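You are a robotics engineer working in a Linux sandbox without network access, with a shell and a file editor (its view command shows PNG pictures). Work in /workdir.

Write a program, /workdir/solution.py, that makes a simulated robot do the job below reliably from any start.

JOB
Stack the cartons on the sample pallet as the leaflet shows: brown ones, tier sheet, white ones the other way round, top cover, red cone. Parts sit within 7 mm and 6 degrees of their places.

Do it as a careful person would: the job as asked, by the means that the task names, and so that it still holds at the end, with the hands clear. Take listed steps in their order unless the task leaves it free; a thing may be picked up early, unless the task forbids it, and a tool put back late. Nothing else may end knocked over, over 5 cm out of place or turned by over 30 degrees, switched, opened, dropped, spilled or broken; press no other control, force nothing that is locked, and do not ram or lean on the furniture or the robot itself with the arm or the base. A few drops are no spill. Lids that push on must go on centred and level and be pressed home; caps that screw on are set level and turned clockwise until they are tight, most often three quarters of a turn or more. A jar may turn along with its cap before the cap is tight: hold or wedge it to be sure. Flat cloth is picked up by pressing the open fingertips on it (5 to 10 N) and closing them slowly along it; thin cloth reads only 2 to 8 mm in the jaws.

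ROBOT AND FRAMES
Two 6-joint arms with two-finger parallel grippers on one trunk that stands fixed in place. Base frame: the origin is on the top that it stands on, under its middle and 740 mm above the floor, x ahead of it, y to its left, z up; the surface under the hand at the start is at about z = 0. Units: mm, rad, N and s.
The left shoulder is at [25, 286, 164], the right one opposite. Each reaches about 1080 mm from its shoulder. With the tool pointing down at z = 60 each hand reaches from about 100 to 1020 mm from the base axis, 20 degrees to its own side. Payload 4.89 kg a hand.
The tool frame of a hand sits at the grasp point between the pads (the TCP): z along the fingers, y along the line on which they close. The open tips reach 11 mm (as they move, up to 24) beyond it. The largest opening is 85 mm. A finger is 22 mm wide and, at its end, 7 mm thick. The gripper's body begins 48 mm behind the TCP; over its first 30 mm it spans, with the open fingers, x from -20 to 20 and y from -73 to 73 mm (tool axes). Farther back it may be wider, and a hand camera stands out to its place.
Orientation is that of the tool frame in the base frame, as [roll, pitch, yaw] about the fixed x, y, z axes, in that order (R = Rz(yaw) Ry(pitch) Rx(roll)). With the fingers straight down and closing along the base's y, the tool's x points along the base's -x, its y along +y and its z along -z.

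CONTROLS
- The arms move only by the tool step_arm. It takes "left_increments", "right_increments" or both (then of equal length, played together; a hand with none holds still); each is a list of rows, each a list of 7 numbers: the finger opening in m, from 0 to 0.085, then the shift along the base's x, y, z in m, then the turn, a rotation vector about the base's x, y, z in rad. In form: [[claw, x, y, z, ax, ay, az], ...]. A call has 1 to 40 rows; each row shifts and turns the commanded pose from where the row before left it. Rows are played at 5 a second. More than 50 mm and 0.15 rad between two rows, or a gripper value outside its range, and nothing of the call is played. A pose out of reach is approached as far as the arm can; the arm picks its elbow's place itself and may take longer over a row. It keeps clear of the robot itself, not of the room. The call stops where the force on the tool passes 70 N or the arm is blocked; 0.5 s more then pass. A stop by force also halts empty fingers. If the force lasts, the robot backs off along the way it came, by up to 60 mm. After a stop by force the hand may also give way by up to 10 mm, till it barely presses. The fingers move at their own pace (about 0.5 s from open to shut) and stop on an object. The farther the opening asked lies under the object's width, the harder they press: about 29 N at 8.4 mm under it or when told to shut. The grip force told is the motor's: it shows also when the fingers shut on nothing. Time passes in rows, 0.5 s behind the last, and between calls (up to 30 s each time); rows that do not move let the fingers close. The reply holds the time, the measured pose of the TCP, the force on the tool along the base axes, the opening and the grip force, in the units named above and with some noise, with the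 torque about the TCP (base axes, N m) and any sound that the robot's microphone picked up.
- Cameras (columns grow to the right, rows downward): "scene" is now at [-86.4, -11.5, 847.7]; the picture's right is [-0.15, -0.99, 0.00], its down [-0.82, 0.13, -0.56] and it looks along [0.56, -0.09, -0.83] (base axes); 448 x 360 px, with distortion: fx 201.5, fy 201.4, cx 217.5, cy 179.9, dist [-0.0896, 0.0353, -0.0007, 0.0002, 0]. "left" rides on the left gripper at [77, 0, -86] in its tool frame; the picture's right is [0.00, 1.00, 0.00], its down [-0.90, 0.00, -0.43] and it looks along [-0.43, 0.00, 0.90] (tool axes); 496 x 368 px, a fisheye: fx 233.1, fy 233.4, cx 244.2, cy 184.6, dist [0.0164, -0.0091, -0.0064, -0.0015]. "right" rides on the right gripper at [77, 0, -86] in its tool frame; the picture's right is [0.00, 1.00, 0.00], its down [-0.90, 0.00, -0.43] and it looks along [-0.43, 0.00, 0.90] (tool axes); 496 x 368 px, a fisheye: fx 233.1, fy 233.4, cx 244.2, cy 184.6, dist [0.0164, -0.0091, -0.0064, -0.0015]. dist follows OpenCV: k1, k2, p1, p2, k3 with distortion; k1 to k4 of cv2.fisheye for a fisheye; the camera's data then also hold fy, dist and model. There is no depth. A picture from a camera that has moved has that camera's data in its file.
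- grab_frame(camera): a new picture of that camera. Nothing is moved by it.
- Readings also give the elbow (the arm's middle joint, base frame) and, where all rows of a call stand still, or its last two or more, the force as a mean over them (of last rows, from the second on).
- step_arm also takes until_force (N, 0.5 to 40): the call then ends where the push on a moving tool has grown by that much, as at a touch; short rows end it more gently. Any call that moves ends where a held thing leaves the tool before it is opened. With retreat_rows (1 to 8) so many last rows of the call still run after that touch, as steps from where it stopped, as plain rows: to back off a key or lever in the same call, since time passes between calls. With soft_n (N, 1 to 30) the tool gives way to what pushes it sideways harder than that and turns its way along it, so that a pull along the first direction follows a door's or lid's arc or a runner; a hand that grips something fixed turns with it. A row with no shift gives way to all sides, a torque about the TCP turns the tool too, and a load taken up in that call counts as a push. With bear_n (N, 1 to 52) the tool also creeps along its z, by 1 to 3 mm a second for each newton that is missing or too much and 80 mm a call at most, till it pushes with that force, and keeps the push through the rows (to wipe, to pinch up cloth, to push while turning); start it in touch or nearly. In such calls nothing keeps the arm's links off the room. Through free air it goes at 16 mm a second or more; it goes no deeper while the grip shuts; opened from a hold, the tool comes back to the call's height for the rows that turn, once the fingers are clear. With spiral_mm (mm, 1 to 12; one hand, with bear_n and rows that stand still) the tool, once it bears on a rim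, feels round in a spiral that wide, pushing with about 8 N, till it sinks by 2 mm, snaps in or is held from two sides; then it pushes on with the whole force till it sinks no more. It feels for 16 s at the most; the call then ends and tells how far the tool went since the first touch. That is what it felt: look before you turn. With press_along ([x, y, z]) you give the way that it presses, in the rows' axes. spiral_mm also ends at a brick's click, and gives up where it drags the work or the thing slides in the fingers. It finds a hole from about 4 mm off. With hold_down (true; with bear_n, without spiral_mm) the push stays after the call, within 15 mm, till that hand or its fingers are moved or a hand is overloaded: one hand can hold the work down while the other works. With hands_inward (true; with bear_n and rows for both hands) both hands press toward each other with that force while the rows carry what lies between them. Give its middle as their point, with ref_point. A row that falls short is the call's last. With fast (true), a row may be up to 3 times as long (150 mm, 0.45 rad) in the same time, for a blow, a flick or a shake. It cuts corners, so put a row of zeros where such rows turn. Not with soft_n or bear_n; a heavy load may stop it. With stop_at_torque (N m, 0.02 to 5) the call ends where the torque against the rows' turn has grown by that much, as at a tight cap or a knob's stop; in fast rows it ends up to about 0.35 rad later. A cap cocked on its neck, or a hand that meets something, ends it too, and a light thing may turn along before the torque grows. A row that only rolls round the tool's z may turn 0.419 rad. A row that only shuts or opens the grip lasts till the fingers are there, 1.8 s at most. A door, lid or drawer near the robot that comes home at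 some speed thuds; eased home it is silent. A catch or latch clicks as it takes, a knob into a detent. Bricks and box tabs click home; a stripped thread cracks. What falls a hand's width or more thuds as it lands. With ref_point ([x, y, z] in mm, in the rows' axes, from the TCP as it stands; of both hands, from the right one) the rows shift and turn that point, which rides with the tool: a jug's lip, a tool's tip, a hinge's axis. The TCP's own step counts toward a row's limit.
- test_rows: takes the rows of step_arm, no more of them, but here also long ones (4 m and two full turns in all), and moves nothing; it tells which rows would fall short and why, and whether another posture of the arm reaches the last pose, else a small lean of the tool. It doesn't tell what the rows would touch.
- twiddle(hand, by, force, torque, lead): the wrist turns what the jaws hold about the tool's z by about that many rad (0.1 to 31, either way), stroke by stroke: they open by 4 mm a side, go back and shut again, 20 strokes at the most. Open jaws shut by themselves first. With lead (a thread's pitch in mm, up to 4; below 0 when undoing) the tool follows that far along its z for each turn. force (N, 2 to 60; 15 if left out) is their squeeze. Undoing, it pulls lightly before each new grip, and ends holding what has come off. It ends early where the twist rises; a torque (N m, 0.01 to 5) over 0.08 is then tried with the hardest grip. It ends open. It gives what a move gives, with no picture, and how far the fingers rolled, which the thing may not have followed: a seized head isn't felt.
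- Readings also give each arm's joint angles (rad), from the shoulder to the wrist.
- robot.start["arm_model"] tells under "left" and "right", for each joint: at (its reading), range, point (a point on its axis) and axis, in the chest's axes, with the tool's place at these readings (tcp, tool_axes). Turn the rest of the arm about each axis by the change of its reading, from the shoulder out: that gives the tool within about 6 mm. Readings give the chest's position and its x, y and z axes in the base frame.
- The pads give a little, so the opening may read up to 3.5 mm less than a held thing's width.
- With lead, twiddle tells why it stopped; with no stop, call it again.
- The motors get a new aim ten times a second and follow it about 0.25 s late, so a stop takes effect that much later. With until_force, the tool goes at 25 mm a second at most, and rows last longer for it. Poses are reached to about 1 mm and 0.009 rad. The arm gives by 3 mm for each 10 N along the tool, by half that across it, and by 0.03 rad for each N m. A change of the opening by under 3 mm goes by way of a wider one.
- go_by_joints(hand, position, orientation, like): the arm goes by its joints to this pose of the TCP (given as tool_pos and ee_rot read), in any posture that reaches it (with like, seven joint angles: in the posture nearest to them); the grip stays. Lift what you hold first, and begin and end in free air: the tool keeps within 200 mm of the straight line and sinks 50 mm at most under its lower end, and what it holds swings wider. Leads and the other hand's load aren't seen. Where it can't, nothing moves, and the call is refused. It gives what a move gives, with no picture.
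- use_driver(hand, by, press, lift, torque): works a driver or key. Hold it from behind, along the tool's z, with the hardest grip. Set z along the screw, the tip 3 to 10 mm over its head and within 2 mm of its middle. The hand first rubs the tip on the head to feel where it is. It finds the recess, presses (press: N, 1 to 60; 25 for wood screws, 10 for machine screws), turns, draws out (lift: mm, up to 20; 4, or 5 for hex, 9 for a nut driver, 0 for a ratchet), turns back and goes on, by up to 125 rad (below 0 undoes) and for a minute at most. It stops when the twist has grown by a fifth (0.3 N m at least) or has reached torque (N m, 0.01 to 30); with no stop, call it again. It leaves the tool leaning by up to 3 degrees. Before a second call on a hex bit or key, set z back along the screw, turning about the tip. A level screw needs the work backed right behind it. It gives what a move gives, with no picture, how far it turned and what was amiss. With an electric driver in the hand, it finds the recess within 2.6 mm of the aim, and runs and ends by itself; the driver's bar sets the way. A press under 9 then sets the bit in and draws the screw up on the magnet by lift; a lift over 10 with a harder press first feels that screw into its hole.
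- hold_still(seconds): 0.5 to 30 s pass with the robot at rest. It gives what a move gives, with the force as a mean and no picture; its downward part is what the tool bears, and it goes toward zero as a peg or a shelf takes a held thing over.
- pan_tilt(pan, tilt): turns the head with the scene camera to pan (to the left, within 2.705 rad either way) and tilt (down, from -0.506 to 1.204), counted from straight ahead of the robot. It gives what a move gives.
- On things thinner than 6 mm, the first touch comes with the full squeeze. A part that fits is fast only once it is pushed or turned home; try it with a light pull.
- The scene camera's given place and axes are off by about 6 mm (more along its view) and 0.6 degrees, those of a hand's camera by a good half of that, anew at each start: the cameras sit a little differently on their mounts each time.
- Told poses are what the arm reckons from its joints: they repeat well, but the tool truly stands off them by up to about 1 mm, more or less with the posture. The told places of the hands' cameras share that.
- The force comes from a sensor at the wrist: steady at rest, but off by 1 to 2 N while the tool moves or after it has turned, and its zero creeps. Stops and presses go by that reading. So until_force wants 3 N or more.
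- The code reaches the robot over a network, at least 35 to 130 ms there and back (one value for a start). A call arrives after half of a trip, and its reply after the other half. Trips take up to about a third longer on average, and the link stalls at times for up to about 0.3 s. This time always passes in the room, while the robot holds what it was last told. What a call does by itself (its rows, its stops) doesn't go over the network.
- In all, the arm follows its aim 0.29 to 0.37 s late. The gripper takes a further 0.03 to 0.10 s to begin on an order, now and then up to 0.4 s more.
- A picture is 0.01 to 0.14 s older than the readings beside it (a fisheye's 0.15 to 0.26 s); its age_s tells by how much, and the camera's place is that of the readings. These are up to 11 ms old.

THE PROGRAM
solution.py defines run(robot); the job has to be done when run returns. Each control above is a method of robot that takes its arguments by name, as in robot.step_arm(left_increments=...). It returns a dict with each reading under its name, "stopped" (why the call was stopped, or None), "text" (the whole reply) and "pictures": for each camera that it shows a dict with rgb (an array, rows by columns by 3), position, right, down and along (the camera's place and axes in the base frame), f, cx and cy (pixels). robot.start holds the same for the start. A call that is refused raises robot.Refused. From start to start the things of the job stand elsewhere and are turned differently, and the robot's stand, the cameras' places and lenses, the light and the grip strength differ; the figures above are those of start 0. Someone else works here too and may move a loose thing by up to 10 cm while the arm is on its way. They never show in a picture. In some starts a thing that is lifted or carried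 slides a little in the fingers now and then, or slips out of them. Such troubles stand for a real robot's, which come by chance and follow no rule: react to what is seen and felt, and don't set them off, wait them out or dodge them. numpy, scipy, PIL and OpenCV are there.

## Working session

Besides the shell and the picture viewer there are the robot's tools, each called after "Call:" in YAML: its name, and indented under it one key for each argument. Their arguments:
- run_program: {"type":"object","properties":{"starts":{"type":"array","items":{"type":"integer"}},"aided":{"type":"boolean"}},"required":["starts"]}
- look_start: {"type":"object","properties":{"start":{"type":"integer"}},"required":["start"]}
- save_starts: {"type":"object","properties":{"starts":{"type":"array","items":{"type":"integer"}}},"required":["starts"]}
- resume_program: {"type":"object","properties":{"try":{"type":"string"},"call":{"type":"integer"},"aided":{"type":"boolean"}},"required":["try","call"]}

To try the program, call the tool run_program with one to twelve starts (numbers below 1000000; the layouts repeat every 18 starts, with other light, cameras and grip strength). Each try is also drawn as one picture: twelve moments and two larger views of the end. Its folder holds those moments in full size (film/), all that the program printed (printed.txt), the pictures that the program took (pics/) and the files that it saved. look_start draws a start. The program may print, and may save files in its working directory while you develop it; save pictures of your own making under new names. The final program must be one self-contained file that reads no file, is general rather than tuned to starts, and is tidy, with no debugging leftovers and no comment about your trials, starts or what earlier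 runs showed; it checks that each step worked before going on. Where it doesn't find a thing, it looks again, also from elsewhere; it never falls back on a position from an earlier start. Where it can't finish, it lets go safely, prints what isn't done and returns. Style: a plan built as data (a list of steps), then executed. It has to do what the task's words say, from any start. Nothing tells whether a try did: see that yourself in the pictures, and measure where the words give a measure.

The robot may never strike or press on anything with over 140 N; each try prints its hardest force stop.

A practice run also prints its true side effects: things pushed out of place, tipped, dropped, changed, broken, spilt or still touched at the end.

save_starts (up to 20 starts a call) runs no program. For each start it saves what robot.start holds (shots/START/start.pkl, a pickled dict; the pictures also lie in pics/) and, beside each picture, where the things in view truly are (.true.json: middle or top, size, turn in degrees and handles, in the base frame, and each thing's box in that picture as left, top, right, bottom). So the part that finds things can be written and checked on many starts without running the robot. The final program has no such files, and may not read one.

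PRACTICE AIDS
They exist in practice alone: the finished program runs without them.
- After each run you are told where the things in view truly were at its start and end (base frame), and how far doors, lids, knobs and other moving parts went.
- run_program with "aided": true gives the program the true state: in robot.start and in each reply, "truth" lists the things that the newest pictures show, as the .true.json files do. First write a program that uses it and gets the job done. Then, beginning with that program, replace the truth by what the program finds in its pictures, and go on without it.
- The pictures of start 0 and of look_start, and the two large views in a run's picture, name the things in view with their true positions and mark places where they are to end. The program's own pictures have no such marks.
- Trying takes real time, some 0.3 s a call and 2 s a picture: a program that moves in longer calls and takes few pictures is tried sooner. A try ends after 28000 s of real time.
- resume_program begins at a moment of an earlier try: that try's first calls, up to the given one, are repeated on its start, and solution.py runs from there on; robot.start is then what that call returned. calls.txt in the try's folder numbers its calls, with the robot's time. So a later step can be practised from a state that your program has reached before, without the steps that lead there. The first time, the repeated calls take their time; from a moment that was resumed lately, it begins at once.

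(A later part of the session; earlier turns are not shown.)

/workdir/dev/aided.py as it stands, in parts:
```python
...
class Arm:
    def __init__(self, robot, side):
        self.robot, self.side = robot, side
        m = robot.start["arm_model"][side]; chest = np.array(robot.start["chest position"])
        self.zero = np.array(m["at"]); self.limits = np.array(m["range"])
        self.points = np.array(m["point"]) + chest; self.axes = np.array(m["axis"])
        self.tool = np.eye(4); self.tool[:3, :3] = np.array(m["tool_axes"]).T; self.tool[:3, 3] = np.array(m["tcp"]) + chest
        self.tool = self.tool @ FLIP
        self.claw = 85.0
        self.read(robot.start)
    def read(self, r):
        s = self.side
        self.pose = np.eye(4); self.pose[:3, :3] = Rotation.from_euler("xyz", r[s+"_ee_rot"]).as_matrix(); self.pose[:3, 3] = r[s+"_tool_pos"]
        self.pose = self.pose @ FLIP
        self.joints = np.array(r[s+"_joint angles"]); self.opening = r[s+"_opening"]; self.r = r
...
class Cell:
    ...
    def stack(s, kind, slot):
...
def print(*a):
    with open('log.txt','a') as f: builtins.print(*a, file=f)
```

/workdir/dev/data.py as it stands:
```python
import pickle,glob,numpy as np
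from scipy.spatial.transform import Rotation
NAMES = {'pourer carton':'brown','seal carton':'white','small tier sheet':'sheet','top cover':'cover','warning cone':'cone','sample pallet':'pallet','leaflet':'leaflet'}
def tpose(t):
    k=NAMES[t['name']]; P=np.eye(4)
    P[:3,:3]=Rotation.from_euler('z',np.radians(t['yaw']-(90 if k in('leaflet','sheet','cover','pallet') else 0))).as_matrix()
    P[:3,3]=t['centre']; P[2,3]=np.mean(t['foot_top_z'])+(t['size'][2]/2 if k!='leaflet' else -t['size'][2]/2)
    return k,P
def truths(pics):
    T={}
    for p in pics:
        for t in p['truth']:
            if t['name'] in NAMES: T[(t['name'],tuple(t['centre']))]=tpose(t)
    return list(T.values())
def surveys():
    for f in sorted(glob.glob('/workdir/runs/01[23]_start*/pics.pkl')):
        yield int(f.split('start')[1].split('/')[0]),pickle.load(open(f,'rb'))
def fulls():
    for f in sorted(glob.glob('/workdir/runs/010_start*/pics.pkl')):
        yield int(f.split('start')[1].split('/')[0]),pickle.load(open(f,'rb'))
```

```bash
cd /workdir && cat > dev/vis.py <<'E'
from dataclasses import dataclass

import cv2
import numpy as np
from scipy.optimize import least_squares
from scipy.spatial.transform import Rotation

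inv, norm, PI = np.linalg.inv, np.linalg.norm, np.pi


# ---------------------------------------------------------------- geometry

def frame(x=0.0, y=0.0, z=0.0, yaw=0.0, roll=0.0, pitch=0.0):
    """A 4 x 4 pose, or a stack of them where the arguments are arrays."""
    values = np.stack(np.broadcast_arrays(x, y, z, yaw, roll, pitch), -1)
    pose = np.tile(np.eye(4), values.shape[:-1] + (1, 1))
    pose[..., :3, :3] = Rotation.from_euler("ZXY", values[..., 3:]).as_matrix()
    pose[..., :3, 3] = values[..., :3]
    return pose


def transform(pose, points):
    return points @ np.swapaxes(pose[..., :3, :3], -1, -2) + pose[..., None, :3, 3]


def yaw_of(pose):
    return np.arctan2(-pose[0, 1], pose[1, 1])


def wrap(angle, period=2 * PI):
    return (angle + period / 2) % period - period / 2


def grid(*axes):
    """Every combination of the given values, one to a row."""
    return np.stack(np.meshgrid(*axes, indexing="ij"), -1).reshape(-1, len(axes)).astype(float)


def around(reach, step):
    return step * np.arange(-(reach // step), reach // step + 1)


# ---------------------------------------------------------------- the things

def outline(corners, hole=False):
    """Samples of a face's rim (corners anticlockwise): point, direction, way off the face, normal."""
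    corners = np.array(corners, float)
    normal = np.cross(corners[1] - corners[0], corners[2] - corners[1])
    normal /= norm(normal)
    samples = []
    for a, b in zip(corners, np.roll(corners, -1, 0)):
        along = (b - a) / norm(b - a)
        outward = np.cross(along, normal) * (-1 if hole else 1)
        samples += [[p, along, outward, normal] for p in np.linspace(a + 5 * along, b - 5 * along, 8)]
    return samples


SQUARE = np.array([[1, 1, 0], [-1, 1, 0], [-1, -1, 0], [1, -1, 0]]) / 2


def rectangle(length, width, x=0, y=0, hole=False):
    return outline(SQUARE * [length, width, 0] + [x, y, 0], hole)


@dataclass(eq=False)
class Shape:
    name: str
    size: tuple
    symmetry: float
    edges: np.ndarray
    spots: dict

    def __post_init__(self):
        self.edges = np.array(self.edges)

# Ranges of redness and yellowness, counted from the colour of the mat.
KRAFT, KRAFT_TAPE = (0.1, 0.6, -0.01, 0.5), (0.1, 0.6, 0.16, 0.5)
PALE, PALE_TAPE = (0.05, 0.33, -0.4, -0.02), (0.05, 0.36, -0.15, 0.17)
RED = (0.55, 3, -0.4, 0.3)

CARTON_EDGES = rectangle(110, 50) + rectangle(110, 23)
TAPE, MARGINS = grid([0, -42, 42], [-4, 4], [0]), grid([-40, 0, 40], [-18, 18], [0])
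HOLES = rectangle(32, 24, y=20, hole=True) + rectangle(32, 24, y=-20, hole=True)
PANEL = grid([0, -70, 70], [0, -70, 70], [0])
CONE_TOP, CONE_FOOT = SQUARE * 22, SQUARE * 54 - [0, 0, 70]
CONE_EDGES = sum((outline([CONE_FOOT[k - 1], CONE_FOOT[k], CONE_TOP[k], CONE_TOP[k - 1]]) for k in range(4)), [])
PAGE = np.array([[95, -210, 3], [95, 210, 3], [-54, 210, 264], [-54, -210, 264]])

BROWN = Shape("brown", (110, 50, 55), PI, CARTON_EDGES, {KRAFT_TAPE: TAPE, KRAFT: MARGINS})
WHITE = Shape("white", (110, 50, 55), PI, CARTON_EDGES, {PALE_TAPE: TAPE, PALE: MARGINS})
SHEET = Shape("sheet", (166, 166, 4), PI, rectangle(166, 166) * 2 + HOLES, {PALE: PANEL})
COVER = Shape("cover", (176, 176, 23), PI, rectangle(176, 176) * 2 + HOLES, {KRAFT: PANEL})
CONE = Shape("cone", (54, 54, 70), PI / 2, CONE_EDGES + outline(CONE_TOP), {RED: grid([0, -6, 6], [0, -6, 6], [0])})
PALLET = Shape("pallet", (176, 176, 36), PI, sum((rectangle(30, 176, x) for x in around(74, 36.5)), []), {KRAFT: PANEL})
LEAFLET = Shape("leaflet", (193, 420, 265), 2 * PI, outline(PAGE), {})


# ---------------------------------------------------------------- seeing

class View:
    """A hand camera's picture, with the means to lay shapes over it."""

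    def __init__(self, picture, hand, opening, mount):
        self.told = np.eye(4)
        self.told[:3] = np.array([picture[key] for key in ("right", "down", "along", "position")]).T
        self.hand = hand
        self.pose = self.told @ mount
        self.focal = np.array([picture["f"], picture["fy"]])
        self.centre = np.array([picture["cx"], picture["cy"]])
        self.lens = np.r_[1, picture["dist"]][::-1]
        rgb = cv2.GaussianBlur(picture["rgb"].astype(np.float32), (0, 0), 0.7)
        r, g, b = np.moveaxis(np.log(rgb + 8), 2, 0)
        hue = np.dstack([r - g, g - b])
        self.tone = np.dstack([g, 2 * hue])
        lit = hue[rgb[..., 1] > 70]
        greenest = np.argsort(lit[:, 0] - 0.7 * np.minimum(lit[:, 1], 0.2))
        self.hue = hue - np.median(lit[greenest[:len(lit) // 6]], 0)
        glare = rgb[..., 0] > 248
        self.hue[glare, 0] = np.maximum(self.hue[glare, 0], 0.2)
        self.clear = self.unmasked(rgb, opening)

    def unmasked(self, rgb, opening):
        """The pixels that show the room, not the gripper or the rim of the lens."""
        clear = np.zeros(rgb.shape[:2], np.uint8)
        cv2.fillConvexPoly(clear, cv2.convexHull(cv2.findNonZero(np.uint8(rgb[..., 1] > 40))), 1)
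        half, tip = opening / 2, -24 + 13 * (opening / 85) ** 3
        pad = grid([-11, 11], [half, half + 10], [tip, tip + 45])
        links = np.r_[grid([-16, 16], [half, half + 34], [tip + 42]), grid([-20, 20], [6, 70], [85])]
        palm = grid([-30, 30], [-40, 40], [76, 85])
        for part in (pad, links, pad * [1, -1, 1], links * [1, -1, 1], palm):
            cv2.fillConvexPoly(clear, cv2.convexHull(np.int32(self.project(transform(self.hand, part)))), 0)
        return cv2.erode(clear, np.ones((5, 5)), borderValue=0) > 0

    def project(self, points):
        local = (points - self.pose[:3, 3]) @ self.pose[:3, :3]
        radius = np.hypot(local[..., 0], local[..., 1]) + 1e-9
        angle = np.arctan2(radius, local[..., 2])
        scale = angle * np.polyval(self.lens, np.minimum(angle, 1.3) ** 2) / radius
        return local[..., :2] * scale[..., None] * self.focal + self.centre

    def at(self, image, points):
        pixels = np.clip(self.project(points) + 0.5, 0, np.array(image.shape[1::-1]) - 1).astype(int)
        return image[pixels[..., 1], pixels[..., 0]]

    def colour_match(self, shape, poses, spots=slice(None)):
        """The share of the shape's spots that have their colour; hidden ones count as half."""
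        hits = []
        for (r0, r1, y0, y1), points in shape.spots.items():
            right = np.where(self.clear, cv2.inRange(self.hue, (r0, y0), (r1, y1)) > 0, 0.6)
            hits.append(self.at(right, transform(poses, points[spots])))
        return np.concatenate(hits, -1).mean(-1)

    def facing(self, shape, poses):
        eye = np.einsum("...i,...ij->...j", self.pose[:3, 3] - poses[..., :3, 3], poses[..., :3, :3])
        return ((eye[..., None, :] - shape.edges[:, 0]) * shape.edges[:, 3]).sum(-1) > 0

    def contrast(self, shape, poses, probe=4):
        """How strongly the picture changes across the shape's edges, from 0 to 1, for each pose."""
        points, outward = shape.edges[:, 0], shape.edges[:, 2]
        tone = np.where(self.clear[..., None], self.tone, np.nan)
        inner, outer = (self.at(tone, transform(poses, points + d * outward)) for d in (-probe, probe))
        change = np.tanh(norm(inner - outer, axis=-1) / 0.3)
        return np.where(np.isfinite(change) & self.facing(shape, poses), change, 0.45).mean(-1)

    def find_edges(self, shape, pose, reach):
        """For each visible edge sample: its point, its normal in the picture, its pixel, and how far
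        along that normal the picture has an edge (nan where it has none within reach pixels)."""
        edges = shape.edges[self.facing(shape, pose) & self.at(self.clear, transform(pose, shape.edges[:, 0]))]
        pixel, ahead, off = (self.project(transform(pose, edges[:, 0] + d)) for d in (0, edges[:, 1], edges[:, 2]))
        along = (ahead - pixel) / norm(ahead - pixel, axis=1, keepdims=True)
        normal = along[:, ::-1] * [1, -1]
        normal *= np.sign((normal * (off - pixel)).sum(1, keepdims=True))
        if not len(edges):
            return edges[:, 0], normal, pixel, np.zeros(0)
        steps = around(reach + 2, 0.25)
        line = pixel[:, None] + steps[:, None] * normal[:, None]
        profile = np.mean([cv2.remap(self.tone, np.float32(line + d * along[:, None]), None, cv2.INTER_LINEAR)
                           for d in (-1.5, 0, 1.5)], 0)
        change = norm(profile - profile[:, :1], axis=2)
        rise = cv2.GaussianBlur(change[:, 8:] - change[:, :-8], (7, 1), 2)
        rise, steps, peak = rise[:, 1:-1], steps[5:-5], (rise[:, 1:-1] >= np.maximum(rise[:, :-2], rise[:, 2:]))
        merit = np.tanh(rise / 0.2) * np.exp(-0.5 * (steps / reach) ** 2) * (peak & (rise > 0.05))
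        return edges[:, 0], normal, pixel, np.where(merit.any(1), steps[merit.argmax(1)], np.nan)

    def support(self, shape, pose):
        """The share of the shape's edges that the picture shows where the pose puts them."""
        offset = self.find_edges(shape, pose, 1.5)[3]
        return (np.abs(offset) <= 1.25).sum() / max(len(offset), 0.6 * self.facing(shape, pose).sum(), 1)


LEVEL = np.array([20, 20, 0.01, 0.2, 1e-4, 1e-4])
FREE = np.array([20, 20, 10, 0.2, 0.1, 0.1])
MOUNT = np.array([4, 4, 4, 0.008, 0.008, 0.008])


def fit(shape, pose, views, slack=LEVEL, calibrate=False, reaches=(4, 3, 2, 1.5)):
    """Draws a pose onto the edges in the views; to calibrate, the camera's mount is fitted too."""
    slack = np.r_[slack, MOUNT] if calibrate else slack
    state = np.zeros(len(slack))
    moved = pose

    def misfit(state):
        nonlocal moved
        moved = pose @ frame(*(state * slack)[:6])
        errors = [0.3 * state]
        for view, (points, normal, pixel, offset) in zip(views, matches):
            if calibrate:
                view.pose = view.told @ frame(*(state * slack)[6:])
            errors.append(np.nan_to_num(((view.project(transform(moved, points)) - pixel) * normal).sum(1) - offset))
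        return np.concatenate(errors)

    for reach in reaches:
        matches = [view.find_edges(shape, moved, reach) for view in views]
        state = least_squares(misfit, state, loss="cauchy", f_scale=reach / 3, max_nfev=8).x
        misfit(state)
    return moved


def best_fits(shape, view, poses, slack=LEVEL, count=1):
    """Fits the most promising of the poses; gives (support, pose) pairs, the best first."""
    if shape.spots:
        poses = poses[view.colour_match(shape, poses, slice(1)) > 0.55]
        poses = poses[view.colour_match(shape, poses) > 0.7]
    merit = np.concatenate([view.contrast(shape, part) for part in np.array_split(poses, len(poses) // 2000 + 1)])
    found = []
    while len(found) < count and merit.max(initial=0) > 0.45:
        guess = poses[merit.argmax()]
        pose = fit(shape, guess, [view], slack)
        found.append((view.support(shape, pose), pose, merit.max(), view.colour_match(shape, pose) if shape.spots else 1))
        corners = SQUARE * shape.size
        apart = norm(transform(poses, corners[:1]) - transform(guess, corners[::1 if shape.symmetry < PI else 2]), axis=2).min(1)
        merit[np.maximum(apart / 2, norm(poses[:, :3, 3] - guess[:3, 3], axis=1)) < 12] = 0
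    return sorted(found, key=lambda pair: -pair[0])


def level_poses(shape, centre, radius, z):
    """Poses of a shape that stands level within a radius of a point."""
    spots = grid(around(radius, 5), around(radius, 5))
    turns = frame(z=z, yaw=np.arange(0, shape.symmetry, 10 / shape.size[0]))
    spots = spots[norm(spots, axis=1) <= radius] + centre
    poses = np.tile(turns, (len(spots), 1, 1, 1))
    poses[..., :2, 3] = spots[:, None]
    return poses.reshape(-1, 4, 4)
E
cat > dev/draw.py <<'E'
import cv2,numpy as np
def overlay(V,p,v,items,sc=2,mask=True,txt=''):
    im=cv2.resize(p['rgb'][:,:,::-1],None,fx=sc,fy=sc,interpolation=cv2.INTER_CUBIC)
    if mask:
        c,_=cv2.findContours(cv2.resize(np.uint8(v.clear),None,fx=sc,fy=sc),cv2.RETR_LIST,cv2.CHAIN_APPROX_NONE); cv2.drawContours(im,c,-1,(255,255,0),1)
    for sh,T in items:
        pts,n,px,off=v.find_edges(sh,T,1.5)
        for q,o in zip(px,off):
            cv2.circle(im,tuple(np.int32(((q+.5)*sc-.5)*16)),20,(255,0,0) if abs(o)<=1.25 else (0,0,255),-1,cv2.LINE_AA,4)
    cv2.putText(im,txt,(3,16),0,0.55,(0,255,255),1)
    return im
def sheet(ims,nc,f='/workdir/dev/t.png'):
    ims=list(ims)
    while len(ims)%nc: ims.append(ims[0]*0)
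    cv2.imwrite(f,np.vstack([np.hstack(ims[i:i+nc]) for i in range(0,len(ims),nc)]))
E
cat > dev/t1.py <<'E'
import sys,time,itertools; sys.path.insert(0,'dev')
from vis import *
import vis as V
from data import *
from draw import *
np.set_printoptions(linewidth=200,precision=2,suppress=True)
SH={s.name:s for s in (BROWN,WHITE,SHEET,COVER,CONE,PALLET,LEAFLET)}
M={}
for n,P in itertools.chain(surveys(),fulls()):
  for cam in('left','right'):
    C=[p for p in P if p['tag']=='calib' and p['cam']==cam]
    if not C: continue
    T=dict(truths(P))['pallet']; t0=time.time()
    vs=[View(p,p['hand'],p['opening'],np.eye(4)) for p in C]
    single=[fit(PALLET,T,[v]) for v in vs]
    pose=fit(PALLET,single[0],vs,calibrate=True,reaches=(8,6,4,3,2,1.5,1.5))
    m=inv(vs[0].told)@vs[0].pose; M[n,cam]=m
    print(n,cam[0],'err',(pose-T)[:2,3],np.degrees(wrap(yaw_of(pose)-yaw_of(T))).round(2),'mount',m[:3,3],Rotation.from_matrix(m[:3,:3]).as_rotvec(degrees=True),'sup',np.array([v.support(PALLET,pose) for v in vs]),'single',np.array([norm((s-T)[:2,3]) for s in single]),round(time.time()-t0,1))
pickle.dump(M,open('dev/mounts.pkl','wb'))
E
python dev/t1.py
```

```text
36 l err [0.38 0.54] -1.26 mount [-4.17 -6.23  0.68] [-0.52 -0.2   1.33] sup [0.89 0.9  0.93] single [5.4  4.08 5.01] 0.3
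37 l err [0.47 0.05] -0.51 mount [ 1.14 -3.6   4.96] [-0.99 -0.28  0.99] sup [0.9  0.87 0.95] single [4.08 1.96 0.73] 0.3
38 l err [-0.63  1.06] -0.89 mount [-0.7   0.04 -7.02] [-0.35 -0.    1.16] sup [0.93 0.8  0.9 ] single [1.81 2.5  2.13] 0.3
39 l err [-0.14 -0.22] -0.66 mount [-1.05 -0.43  5.02] [-0.43  0.09  0.48] sup [0.91 0.86 0.93] single [4.24 3.34 2.23] 0.3
40 l err [-0.35 -0.57] -0.59 mount [ 1.66 -3.58  1.76] [-0.01 -0.01  0.59] sup [0.91 0.86 0.92] single [3.4  3.32 3.51] 0.3
41 l err [ 1.1  -0.09] -0.83 mount [-2.54 -5.14  0.96] [-0.59 -0.15  0.66] sup [0.89 0.86 0.9 ] single [4.17 3.   2.72] 0.3
42 l err [ 0.53 -0.26] -0.06 mount [ 0.23  3.9  -1.1 ] [-0.29  0.29 -0.34] sup [0.97 0.88 0.95] single [4.82 3.82 4.4 ] 0.3
43 l err [ 0.14 -0.52] -0.24 mount [-1.   -2.49  4.33] [-0.41 -0.16  0.  ] sup [0.91 0.88 0.93] single [2.86 2.74 1.98] 0.3
44 l err [-0.01  0.33] -0.56 mount [ 0.15 -0.55  8.89] [ 0.28 -0.1   0.52] sup [0.94 0.89 0.96] single [2.64 2.95 3.02] 0.3
45 l err [0.03 0.36] -0.38 mount [-0.17 -2.86  5.21] [-0.3   0.19  0.35] sup [0.93 0.91 0.93] single [1.56 1.18 2.07] 0.3
46 l err [-0.45  0.49] -0.98 mount [ 1.64  3.83 -5.48] [-0.71  0.27  1.34] sup [0.93 0.81 0.89] single [3.1  4.73 4.07] 0.3
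47 l err [ 0.82 -0.  ] -0.47 mount [ 1.15 -1.96 -5.42] [-0.19 -0.12  0.38] sup [0.96 0.83 0.94] single [3.31 3.52 4.23] 0.3
48 l err [0.42 0.03] -0.87 mount [ 0.14 -1.82 -3.29] [-0.17 -0.06  1.13] sup [0.9  0.88 0.94] single [2.26 2.56 3.11] 0.3
49 l err [ 0.09 -1.45] -0.91 mount [ 0.43 -0.85 -1.94] [-0.34  0.04  0.89] sup [0.93 0.86 0.92] single [3.04 1.48 2.54] 0.3
50 l err [0.68 0.4 ] -0.51 mount [ 2.78 -1.8  -1.72] [-0.    0.14  0.55] sup [0.91 0.83 0.9 ] single [4.35 4.06 5.21] 0.3
51 l err [-1.31  0.46] -0.72 mount [-3.23  4.08  2.16] [ 0.02 -0.23  1.03] sup [0.9  0.78 0.87] single [6.45 4.26 1.4 ] 0.3
52 l err [-0.48  0.28] -0.61 mount [-0.57 -1.26  0.35] [0.36 0.41 0.97] sup [0.93 0.87 0.91] single [3.67 3.67 2.94] 0.3
53 l err [ 0.19 -0.88] -0.28 mount [-0.02  1.72  1.66] [0.1  0.18 0.15] sup [0.91 0.9  0.97] single [1.81 1.33 2.83] 0.3
0 l err [0.51 0.2 ] -0.83 mount [1.18 1.04 1.26] [-0.15 -0.04  0.75] sup [0.94 0.79 0.89] single [2.46 3.24 2.75] 0.3
0 r err [ 1.99 -3.18] 0.17 mount [  1.56 -10.62   3.07] [-1.74 -0.12 -0.55] sup [0.67 0.42 0.64] single [2.22 3.45 0.68] 0.4
11 l err [-0.18 -0.58] -0.89 mount [1.97 0.43 2.62] [-0.18 -0.27  0.9 ] sup [0.91 0.77 0.86] single [2.82 2.71 3.84] 0.3
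11 r err [0.42 0.11] -8.83 mount [7.3  4.07 7.63] [ 1.59 -3.86  8.01] sup [0.72 0.75 0.6 ] single [3.63 0.97 6.27] 0.3
13 l err [ 0.29 -0.06] -1.57 mount [3.82 2.34 3.72] [-0.07 -0.44  1.58] sup [0.88 0.8  0.84] single [4.68 6.07 6.32] 0.3
13 r err [ 2.1 -3.3] -0.56 mount [ 5.05 -7.59  9.8 ] [-0.99 -0.47  0.43] sup [0.71 0.43 0.63] single [2.38 2.93 4.14] 0.3
3 l err [ 0.7  -0.14] -0.65 mount [ 0.91  0.35 -2.37] [-0.38 -0.16  0.69] sup [0.93 0.82 0.88] single [1.55 0.7  1.16] 0.3
3 r err [-0.12  3.84] -6.39 mount [ 8.83 -5.81  1.25] [-1.53 -3.13  5.05] sup [0.53 0.71 0.51] single [6.41 5.85 2.52] 0.3
```

```bash
cd /workdir && cat > dev/t2.py <<'E'
import sys,time,itertools; sys.path.insert(0,'dev')
from vis import *
import vis as V
from data import *
from draw import *
M=pickle.load(open('dev/mounts.pkl','rb'))
P=dict(fulls())[13]
C=[p for p in P if p['tag']=='calib' and p['cam']=='left']
vs=[View(p,p['hand'],p['opening'],M[13,'left']) for p in C]
pose=fit(PALLET,dict(truths(P))['pallet'],vs)
ims=[overlay(V,p,v,[(PALLET,pose)]) for p,v in zip(C,vs)]
p=P[37]; ims.append(overlay(V,p,View(p,p['hand'],p['opening'],np.eye(4)),[]))
sheet(ims,2)
E
python dev/t2.py
```

```text
(no output)
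```

View /workdir/dev/t.png

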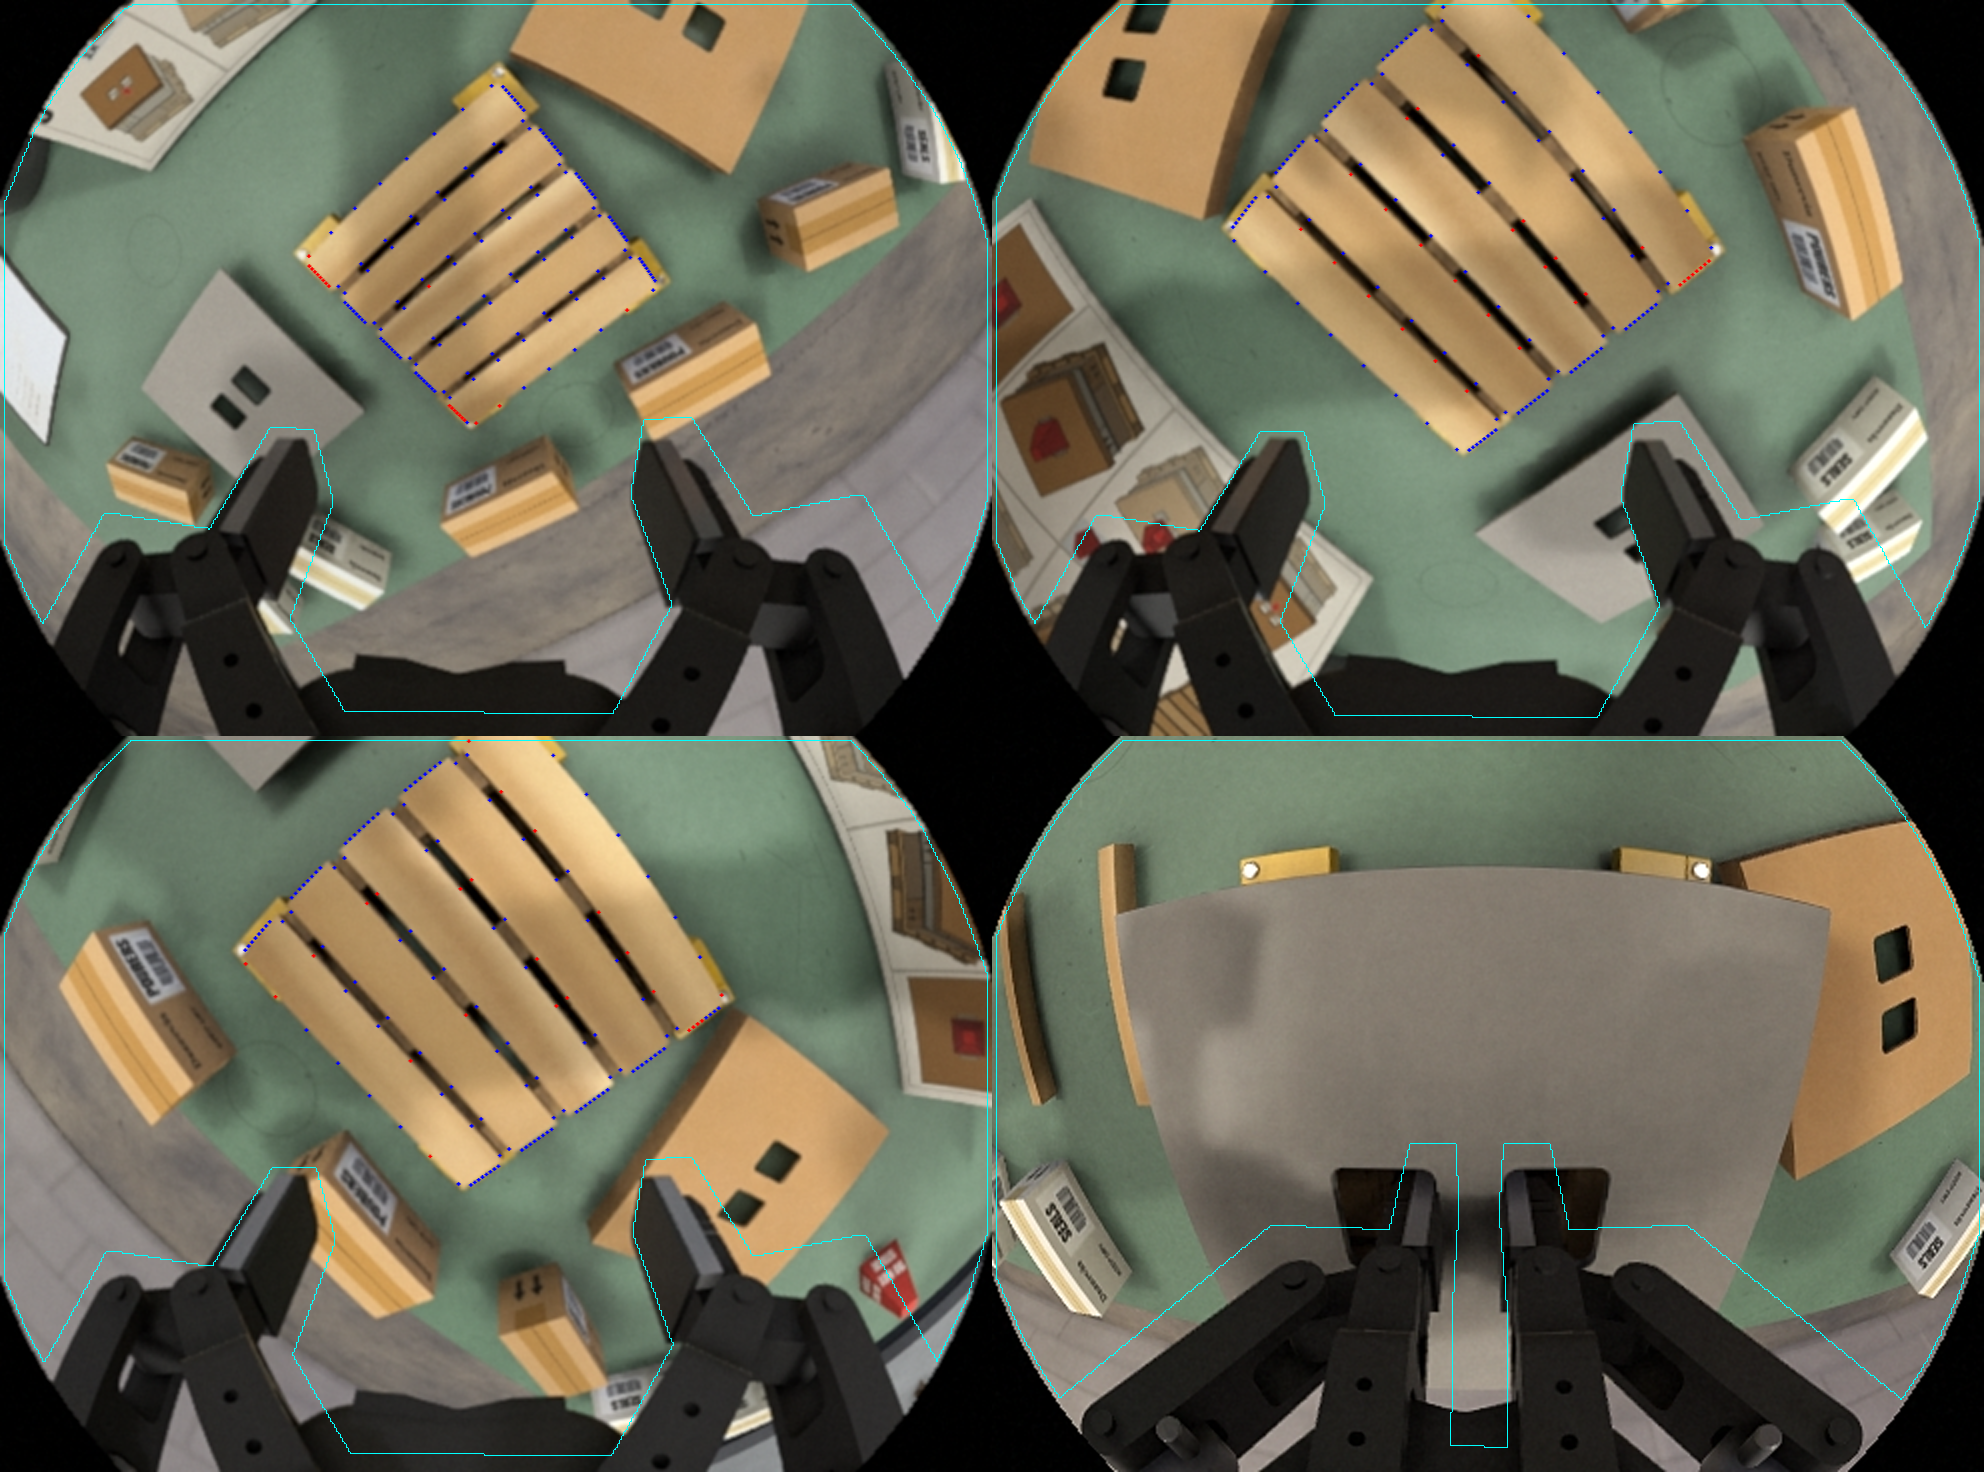

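```bash
cd /workdir && python - <<'E'
s=open('dev/vis.py').read()
s=s.replace('''        profile = np.mean([cv2.remap(self.tone, np.float32(line + d * along[:, None]), None, cv2.INTER_LINEAR)
                           for d in (-1.5, 0, 1.5)], 0)
        change = norm(profile - profile[:, :1], axis=2)
''','''        profile = np.mean([cv2.remap(self.rgb, np.float32(line + d * along[:, None]), None, cv2.INTER_LINEAR)
                           for d in (-1.5, 0, 1.5)], 0)
        change = difference(profile[:, :1], profile, profile.mean(1, keepdims=True))
''')
s=s.replace('''        tone = np.where(self.clear[..., None], self.tone, np.nan)
        inner, outer = (self.at(tone, transform(poses, points + d * outward)) for d in (-probe, probe))
        change = np.tanh(norm(inner - outer, axis=-1) / 0.3)
''','''        rgb = np.where(self.clear[..., None], self.rgb, np.nan)
        inner, outer = (self.at(rgb, transform(poses, points + d * outward)) for d in (-probe, probe))
        change = np.tanh(difference(inner, outer, (inner + outer) / 2) / 0.3)
''')
s=s.replace('''        self.tone = np.dstack([g, 2 * hue])
''','').replace("        rgb = cv2.GaussianBlur","        self.rgb = rgb = cv2.GaussianBlur")
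s=s.replace('''class View:''','''def difference(a, b, level):
    """How much two colours differ at a level of light; hue counts for more than brightness."""
    return norm((a - b) / (level + 8) @ np.float32([[0, 2, 0], [1, -2, 2], [0, 0, -2]]), axis=-1)


class View:''')
s=s.replace("[76, 85]","[66, 85]").replace("[tip + 42]","[tip + 46]")
s=s.replace('''def outline(corners, hole=False):''','''def outline(corners, hole=False, inset=5):''').replace("a + 5 * along, b - 5 * along","a + inset * along, b - inset * along")
s=s.replace('''def rectangle(length, width, x=0, y=0, hole=False):
    return outline(SQUARE * [length, width, 0] + [x, y, 0], hole)''','''def rectangle(length, width, y=0, **options):
    return outline(SQUARE * [length, width, 0] + [0, y, 0], **options)''')
s=s.replace('''sum((rectangle(30, 176, x) for x in around(74, 36.5)), [])''','''rectangle(176, 176, inset=40) + rectangle(103, 176, inset=8) + rectangle(30, 176) + rectangle(43,176,hole=True)[8:16]+rectangle(43,176,hole=True)[24:]+rectangle(116,176,hole=True)[8:16]+rectangle(116,176,hole=True)[24:]''')
open('dev/vis.py','w').write(s)
s=open('dev/t1.py').read()
s=s.replace("p['tag']=='calib' and","p['tag'] in (('calib','survey') if cam=='left' else ('survey','calib')) and")
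s=s.replace("T=dict(truths(P))['pallet']; t0=time.time()","PALLET=SH['pallet' if cam=='left' else 'sheet']; T=dict(truths(P[:8]))[PALLET.name]; t0=time.time()")
open('dev/t1.py','w').write(s)
E
python dev/t1.py
```

```text
36 l err [0.48 0.56] 0.02 mount [-2.81 -4.46 -0.22] [-0.29 -0.11 -0.12] sup [0.97 0.99 1.   0.98 0.94 0.94] single [5.46 4.78 4.97 5.11 3.99 1.58] 0.5
37 l err [0.52 0.03] 0.03 mount [ 1.96 -1.47  4.24] [-0.63 -0.26  0.31] sup [0.95 1.   1.   0.97 0.94 0.94] single [2.98 3.18 4.2  3.64 1.72 1.23] 0.5
38 l err [-0.53  1.02] 0.07 mount [ 0.48  0.35 -8.08] [-0.4   0.04  0.04] sup [0.95 0.98 1.   0.98 0.95 0.94] single [8.3  3.27 2.21 2.21 2.47 2.37] 0.5
39 l err [-0.11 -0.26] -0.01 mount [-0.13  1.41  4.3 ] [-0.13  0.12 -0.29] sup [0.98 0.97 1.   0.99 0.94 0.94] single [7.04 4.86 3.45 3.8  4.09 4.41] 0.5
40 l err [-0.26 -0.66] -0.04 mount [ 2.37 -2.3   0.78] [ 0.15  0.01 -0.02] sup [0.97 0.99 1.   0.98 0.94 0.94] single [4.34 5.48 4.26 4.23 3.75 3.32] 0.5
41 l err [ 1.2  -0.11] -0.01 mount [-1.29 -4.56 -0.32] [-0.61 -0.15 -0.39] sup [0.95 0.98 0.99 0.99 0.94 0.94] single [5.39 3.3  3.04 3.86 3.34 2.88] 0.5
42 l err [ 0.55 -0.22] -0.01 mount [ 0.24  5.03 -1.59] [-0.09  0.32 -0.39] sup [0.98 0.98 1.   0.98 0.94 0.94] single [8.59 6.25 4.97 4.74 3.87 3.42] 0.5
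43 l err [ 0.14 -0.64] -0.08 mount [ 0.23 -1.63  3.31] [-0.35 -0.35 -0.3 ] sup [0.94 0.99 1.   1.   0.95 0.94] single [5.12 2.76 2.55 2.2  1.81 2.04] 0.5
44 l err [0.12 0.36] 0.02 mount [-0.02  0.56  8.12] [ 0.43  0.14 -0.09] sup [0.95 0.98 1.   0.97 0.95 0.93] single [8.29 3.3  1.5  2.12 2.12 3.91] 0.5
45 l err [0.09 0.34] 0.01 mount [ 1.01 -1.49  4.36] [-0.1   0.09 -0.18] sup [0.96 0.98 1.   0.98 0.95 0.94] single [4.68 3.24 1.25 1.16 3.11 2.45] 0.5
46 l err [-0.45  0.43] -0.0 mount [ 4.49  5.71 -6.22] [-0.41  0.05  0.03] sup [0.96 0.99 1.   0.98 0.95 0.94] single [9.62 7.36 9.8  2.94 4.24 3.48] 0.5
47 l err [ 0.81 -0.03] 0.02 mount [ 2.27 -0.18 -5.87] [ 0.12 -0.21 -0.22] sup [0.96 1.   0.99 0.98 0.95 0.94] single [9.17 3.67 3.45 3.57 2.   3.13] 0.5
48 l err [0.5  0.02] 0.02 mount [ 0.9  -0.78 -4.16] [-0.05  0.06  0.15] sup [0.96 1.   1.   0.98 0.94 0.95] single [3.44 2.71 2.67 2.49 2.44 3.15] 0.5
49 l err [ 0.18 -1.45] -0.11 mount [ 0.45  0.2  -2.69] [-0.2   0.29  0.02] sup [0.98 0.99 1.   0.97 0.94 0.94] single [2.46 3.52 4.85 3.15 1.5  2.06] 0.5
50 l err [0.7  0.37] -0.01 mount [ 3.22 -0.52 -2.6 ] [ 0.16  0.19 -0.01] sup [0.97 1.   1.   0.97 0.94 0.93] single [3.62 4.77 5.55 4.42 3.67 4.9 ] 0.5
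51 l err [-1.17  0.39] 0.1 mount [-2.94  4.84  0.99] [0.05 0.01 0.09] sup [0.96 0.98 1.   0.98 0.94 0.94] single [6.93 6.65 6.41 6.27 4.43 1.23] 0.5
52 l err [-0.35  0.22] 0.03 mount [-0.11 -0.86 -0.77] [0.33 0.52 0.22] sup [0.96 0.98 0.99 0.98 0.95 0.94] single [8.15 5.81 5.34 4.22 3.63 2.96] 0.5
53 l err [ 0.29 -0.94] 0.01 mount [-0.05  2.09  0.64] [ 0.08  0.29 -0.16] sup [0.95 0.99 1.   0.97 0.94 0.94] single [4.6  3.49 3.59 2.1  1.44 2.9 ] 0.5
0 l err [0.54 0.28] -0.05 mount [1.55 2.76 0.67] [ 0.13  0.12 -0.12] sup [0.93 0.98 0.97 0.94 0.94] single [3.33 2.71 2.49 3.25 2.69] 0.4
0 r err [0.51 0.24] 0.1 mount [-1.47 -1.34 -5.45] [-0.22  0.34 -0.39] sup [1.   1.   1.   1.   0.13] single [3.37 1.9  3.61 4.12 5.79] 0.4
11 l err [-0.08 -0.56] -0.01 mount [2.17 2.05 1.84] [ 0.07 -0.06 -0.  ] sup [0.97 0.99 0.98 0.95 0.94] single [2.99 3.46 2.73 2.39 3.6 ] 0.4
11 r err [0.82 0.75] 0.1 mount [ 1.23 -0.3   5.49] [0.58 0.2  0.15] sup [1.  1.  1.  1.  0.1] single [3.41 4.87 6.14 8.89 1.03] 0.5
13 l err [ 0.41 -0.12] 0.02 mount [5.01 2.88 2.76] [-0.03 -0.19 -0.18] sup [0.95 1.   0.98 0.94 0.94] single [4.97 5.48 4.72 5.53 5.86] 0.4
13 r err [-0.14  0.81] 0.02 mount [ 2.31  0.09 -0.03] [0.11 0.2  0.04] sup [1.   1.   1.   1.   0.18] single [3.5  2.92 2.94 3.44 4.35] 0.4
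3 l err [ 0.82 -0.1 ] 0.06 mount [ 0.83  1.93 -3.18] [-0.14  0.06 -0.  ] sup [0.95 0.99 0.97 0.95 0.94] single [2.95 1.32 1.65 0.92 0.9 ] 0.4
3 r err [-0.41  0.53] 0.03 mount [-0.14  0.86  4.53] [-0.34  0.48 -0.28] sup [1.   1.   1.   0.97 0.16] single [4.29 6.77 8.76 4.85 4.57] 0.4
```

```bash
cd /workdir && cat > dev/t3.py <<'E'
import sys,time,itertools,collections; sys.path.insert(0,'dev')
from vis import *
import vis as V
from data import *
from draw import *
np.set_printoptions(linewidth=200,precision=2,suppress=True)
SH={s.name:s for s in (BROWN,WHITE,SHEET,COVER,CONE,PALLET)}
R=[]; part=int(sys.argv[1])
for n,P in itertools.chain(surveys(),fulls()):
  if n%2!=part: continue
  for i,p in enumerate(P):
    if p['tag']!='survey' and not (p['tag']=='start' and p['cam']=='right'): continue
    if n<20 and p['cam']=='left': continue
    TT=truths(P if n>20 else P[i-1:i+3]); v=View(p,p['hand'],p['opening'],np.eye(4)); c=p['hand'][:2,3]
    for k,sh in SH.items():
        t0=time.time()
        F=best_fits(sh,v,level_poses(sh,c,280,22 if k=='sheet' else sh.size[2]),count=8 if k in('brown','white') else 3)
        R.append((n,i,k,c,F,[T for kk,T in TT if kk==k],time.time()-t0))
pickle.dump(R,open(f'dev/r{part}.pkl','wb'))
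E
cat > dev/t3b.py <<'E'
import sys; sys.path.insert(0,'dev')
from vis import *
import pickle,collections
np.set_printoptions(linewidth=200,precision=2,suppress=True)
SH={s.name:s for s in (BROWN,WHITE,SHEET,COVER,CONE,PALLET)}
R=pickle.load(open('dev/r0.pkl','rb'))+pickle.load(open('dev/r1.pkl','rb'))
for k,sh in SH.items():
    tp=[];fp=[];miss=[];tt=[];dup=[]
    for n,i,kk,c,F,TT,t in R:
        if kk!=k: continue
        tt.append(t)
        same=lambda f,T: norm((f[1]-T)[:2,3])<12 and abs(wrap(yaw_of(f[1])-yaw_of(T),sh.symmetry))<0.1
        kept=[]
        for f in F:
            if any(norm((f[1]-g[1])[:2,3])<45 for g in kept): continue
            kept.append(f)
            (tp if any(same(f,T) for T in TT) else fp).append((round(float(f[0]),2),round(float(f[2]),2),round(float(f[3]),2),n,i,*f[1][:2,3].round().tolist()))
        miss+=[(n,i,*T[:2,3].tolist()) for T in TT if norm(T[:2,3]-c)<270 and T[2,3]<75 and not any(same(f,T) for f in kept)]
    print(k,'time',np.mean(tt).round(2),np.max(tt).round(2),'tp',len(tp),np.percentile([t[0] for t in tp],[0,5,50]),np.percentile([t[1] for t in tp],[0,5,50]),'\n  low',sorted(tp)[:4],'\n  fp',sorted(fp)[::-1][:6],'\n  miss',miss)
E
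export OMP_NUM_THREADS=1 OPENBLAS_NUM_THREADS=1; time (python dev/t3.py 0 & python dev/t3.py 1; wait); python dev/t3b.py
```

```text
brown time 0.69 0.99 tp 132 [0.75 0.94 1.  ] [0.72 0.77 0.92] 
  low [(0.75, 0.96, 1.0, 45, 1, 646.0, -398.0), (0.82, 0.82, 0.83, 41, 4, 689.0, -163.0), (0.83, 0.84, 0.8, 46, 1, 678.0, -148.0), (0.84, 0.92, 0.97, 53, 5, 671.0, -73.0)] 
  fp [(1.0, 0.94, 1.0, 46, 5, 671.0, -154.0), (1.0, 0.91, 1.0, 46, 5, 663.0, -293.0), (1.0, 0.9, 1.0, 53, 1, 459.0, -621.0), (0.97, 0.91, 1.0, 46, 5, 628.0, 2.0), (0.82, 0.72, 0.88, 53, 5, 667.0, 31.0), (0.8, 0.77, 0.83, 13, 20, 520.0, -132.0)] 
  miss [(40, 5, 666.0, -409.0), (42, 4, 696.0, -129.0), (46, 5, 675.0, -290.0), (46, 5, 683.0, -147.0), (46, 5, 639.0, 13.0), (52, 5, 662.0, -388.0), (41, 1, 691.0, -166.0), (41, 5, 669.0, -396.0), (51, 1, 660.0, -402.0), (51, 5, 660.0, -402.0), (53, 1, 469.0, -611.0)]
white time 0.96 2.28 tp 85 [0.69 0.9  1.  ] [0.64 0.71 0.88] 
  low [(0.69, 0.64, 1.0, 46, 1, 511.0, -606.0), (0.75, 0.91, 1.0, 45, 1, 676.0, -487.0), (0.81, 0.67, 0.77, 39, 1, 666.0, -497.0), (0.89, 0.68, 0.8, 43, 1, 639.0, -496.0)] 
  fp [(1.0, 0.93, 1.0, 46, 4, 648.0, 108.0), (1.0, 0.91, 1.0, 53, 1, 643.0, -511.0), (0.97, 0.87, 1.0, 53, 1, 673.0, -610.0), (0.92, 0.86, 1.0, 46, 4, 664.0, 193.0), (0.8, 0.67, 1.0, 49, 5, 624.0, -438.0), (0.78, 0.63, 0.38, 43, 5, 688.0, -48.0)] 
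  miss [(46, 4, 659.0, 115.0), (46, 4, 675.0, 202.0), (53, 1, 652.0, -503.0), (53, 1, 682.0, -601.0)]
sheet time 0.75 4.0 tp 43 [0.89 0.99 1.  ] [0.64 0.79 0.93] 
  low [(0.89, 0.68, 0.87, 45, 1, 471.0, -384.0), (0.95, 0.93, 1.0, 52, 1, 466.0, -380.0), (0.99, 0.79, 0.87, 44, 1, 462.0, -389.0), (1.0, 0.64, 0.87, 36, 1, 461.0, -437.0)] 
  fp [(0.95, 0.56, 1.0, 53, 1, 455.0, -392.0), (0.57, 0.5, 0.62, 42, 4, 637.0, 296.0), (0.56, 0.53, 0.51, 48, 4, 701.0, -61.0), (0.53, 0.59, 0.62, 46, 3, 672.0, 134.0), (0.52, 0.45, 0.51, 41, 3, 655.0, 88.0), (0.46, 0.52, 0.51, 37, 3, 693.0, 136.0)] 
  miss [(53, 1, 465.0, -385.0)]
cover time 0.93 1.8 tp 43 [0.58 0.93 1.  ] [0.55 0.67 0.97] 
  low [(0.58, 0.67, 1.0, 51, 5, 459.0, 77.0), (0.81, 0.72, 1.0, 44, 4, 442.0, 67.0), (0.92, 0.97, 1.0, 52, 3, 463.0, 108.0), (0.97, 0.72, 0.91, 45, 4, 348.0, 85.0)] 
  fp [(0.68, 0.62, 0.91, 50, 1, 503.0, -150.0), (0.67, 0.66, 0.91, 48, 1, 638.0, -168.0), (0.67, 0.64, 0.76, 52, 1, 635.0, -381.0), (0.65, 0.74, 1.0, 47, 5, 526.0, -201.0), (0.63, 0.68, 1.0, 13, 20, 532.0, -146.0), (0.62, 0.74, 1.0, 46, 5, 515.0, -205.0)] 
  miss []
cone time 0.08 0.14 tp 29 [0.59 0.61 0.8 ] [0.67 0.68 0.75] 
  low [(0.59, 0.75, 1.0, 40, 3, 489.0, 301.0), (0.6, 0.74, 1.0, 46, 4, 524.0, 149.0), (0.62, 0.67, 1.0, 41, 4, 504.0, 223.0), (0.69, 0.71, 1.0, 36, 3, 353.0, 229.0)] 
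  fp [(0.83, 0.75, 1.0, 50, 3, 666.0, 241.0), (0.81, 0.75, 1.0, 50, 4, 666.0, 240.0), (0.61, 0.74, 1.0, 39, 3, 419.0, 290.0), (0.61, 0.61, 1.0, 42, 5, 323.0, -105.0), (0.59, 0.62, 1.0, 46, 5, 324.0, -29.0), (0.59, 0.58, 1.0, 42, 4, 321.0, -100.0)] 
  miss [(50, 3, 664.0, 246.0), (50, 4, 664.0, 246.0), (39, 3, 423.0, 290.0), (51, 3, 440.0, 291.0)]
pallet time 0.85 1.71 tp 55 [0.81 0.88 1.  ] [0.77 0.86 0.92] 
  low [(0.81, 0.77, 1.0, 0, 20, 522.0, -201.0), (0.81, 0.92, 1.0, 46, 5, 512.0, -206.0), (0.84, 0.95, 1.0, 44, 5, 521.0, -151.0), (0.9, 0.88, 1.0, 38, 5, 518.0, -150.0)] 
  fp [(0.8, 0.87, 0.89, 46, 1, 589.0, -200.0), (0.8, 0.79, 1.0, 51, 4, 587.0, -146.0), (0.78, 0.81, 0.89, 36, 4, 595.0, -196.0), (0.77, 0.83, 1.0, 48, 4, 595.0, -150.0), (0.77, 0.81, 0.78, 45, 4, 592.0, -153.0), (0.76, 0.82, 0.89, 50, 4, 596.0, -154.0)] 
  miss [(11, 15, 520.0, -200.0), (13, 20, 520.0, -150.0), (3, 22, 520.0, -150.0)]
real	2m55.608s
user	5m24.023s
sys	0m13.397s
```

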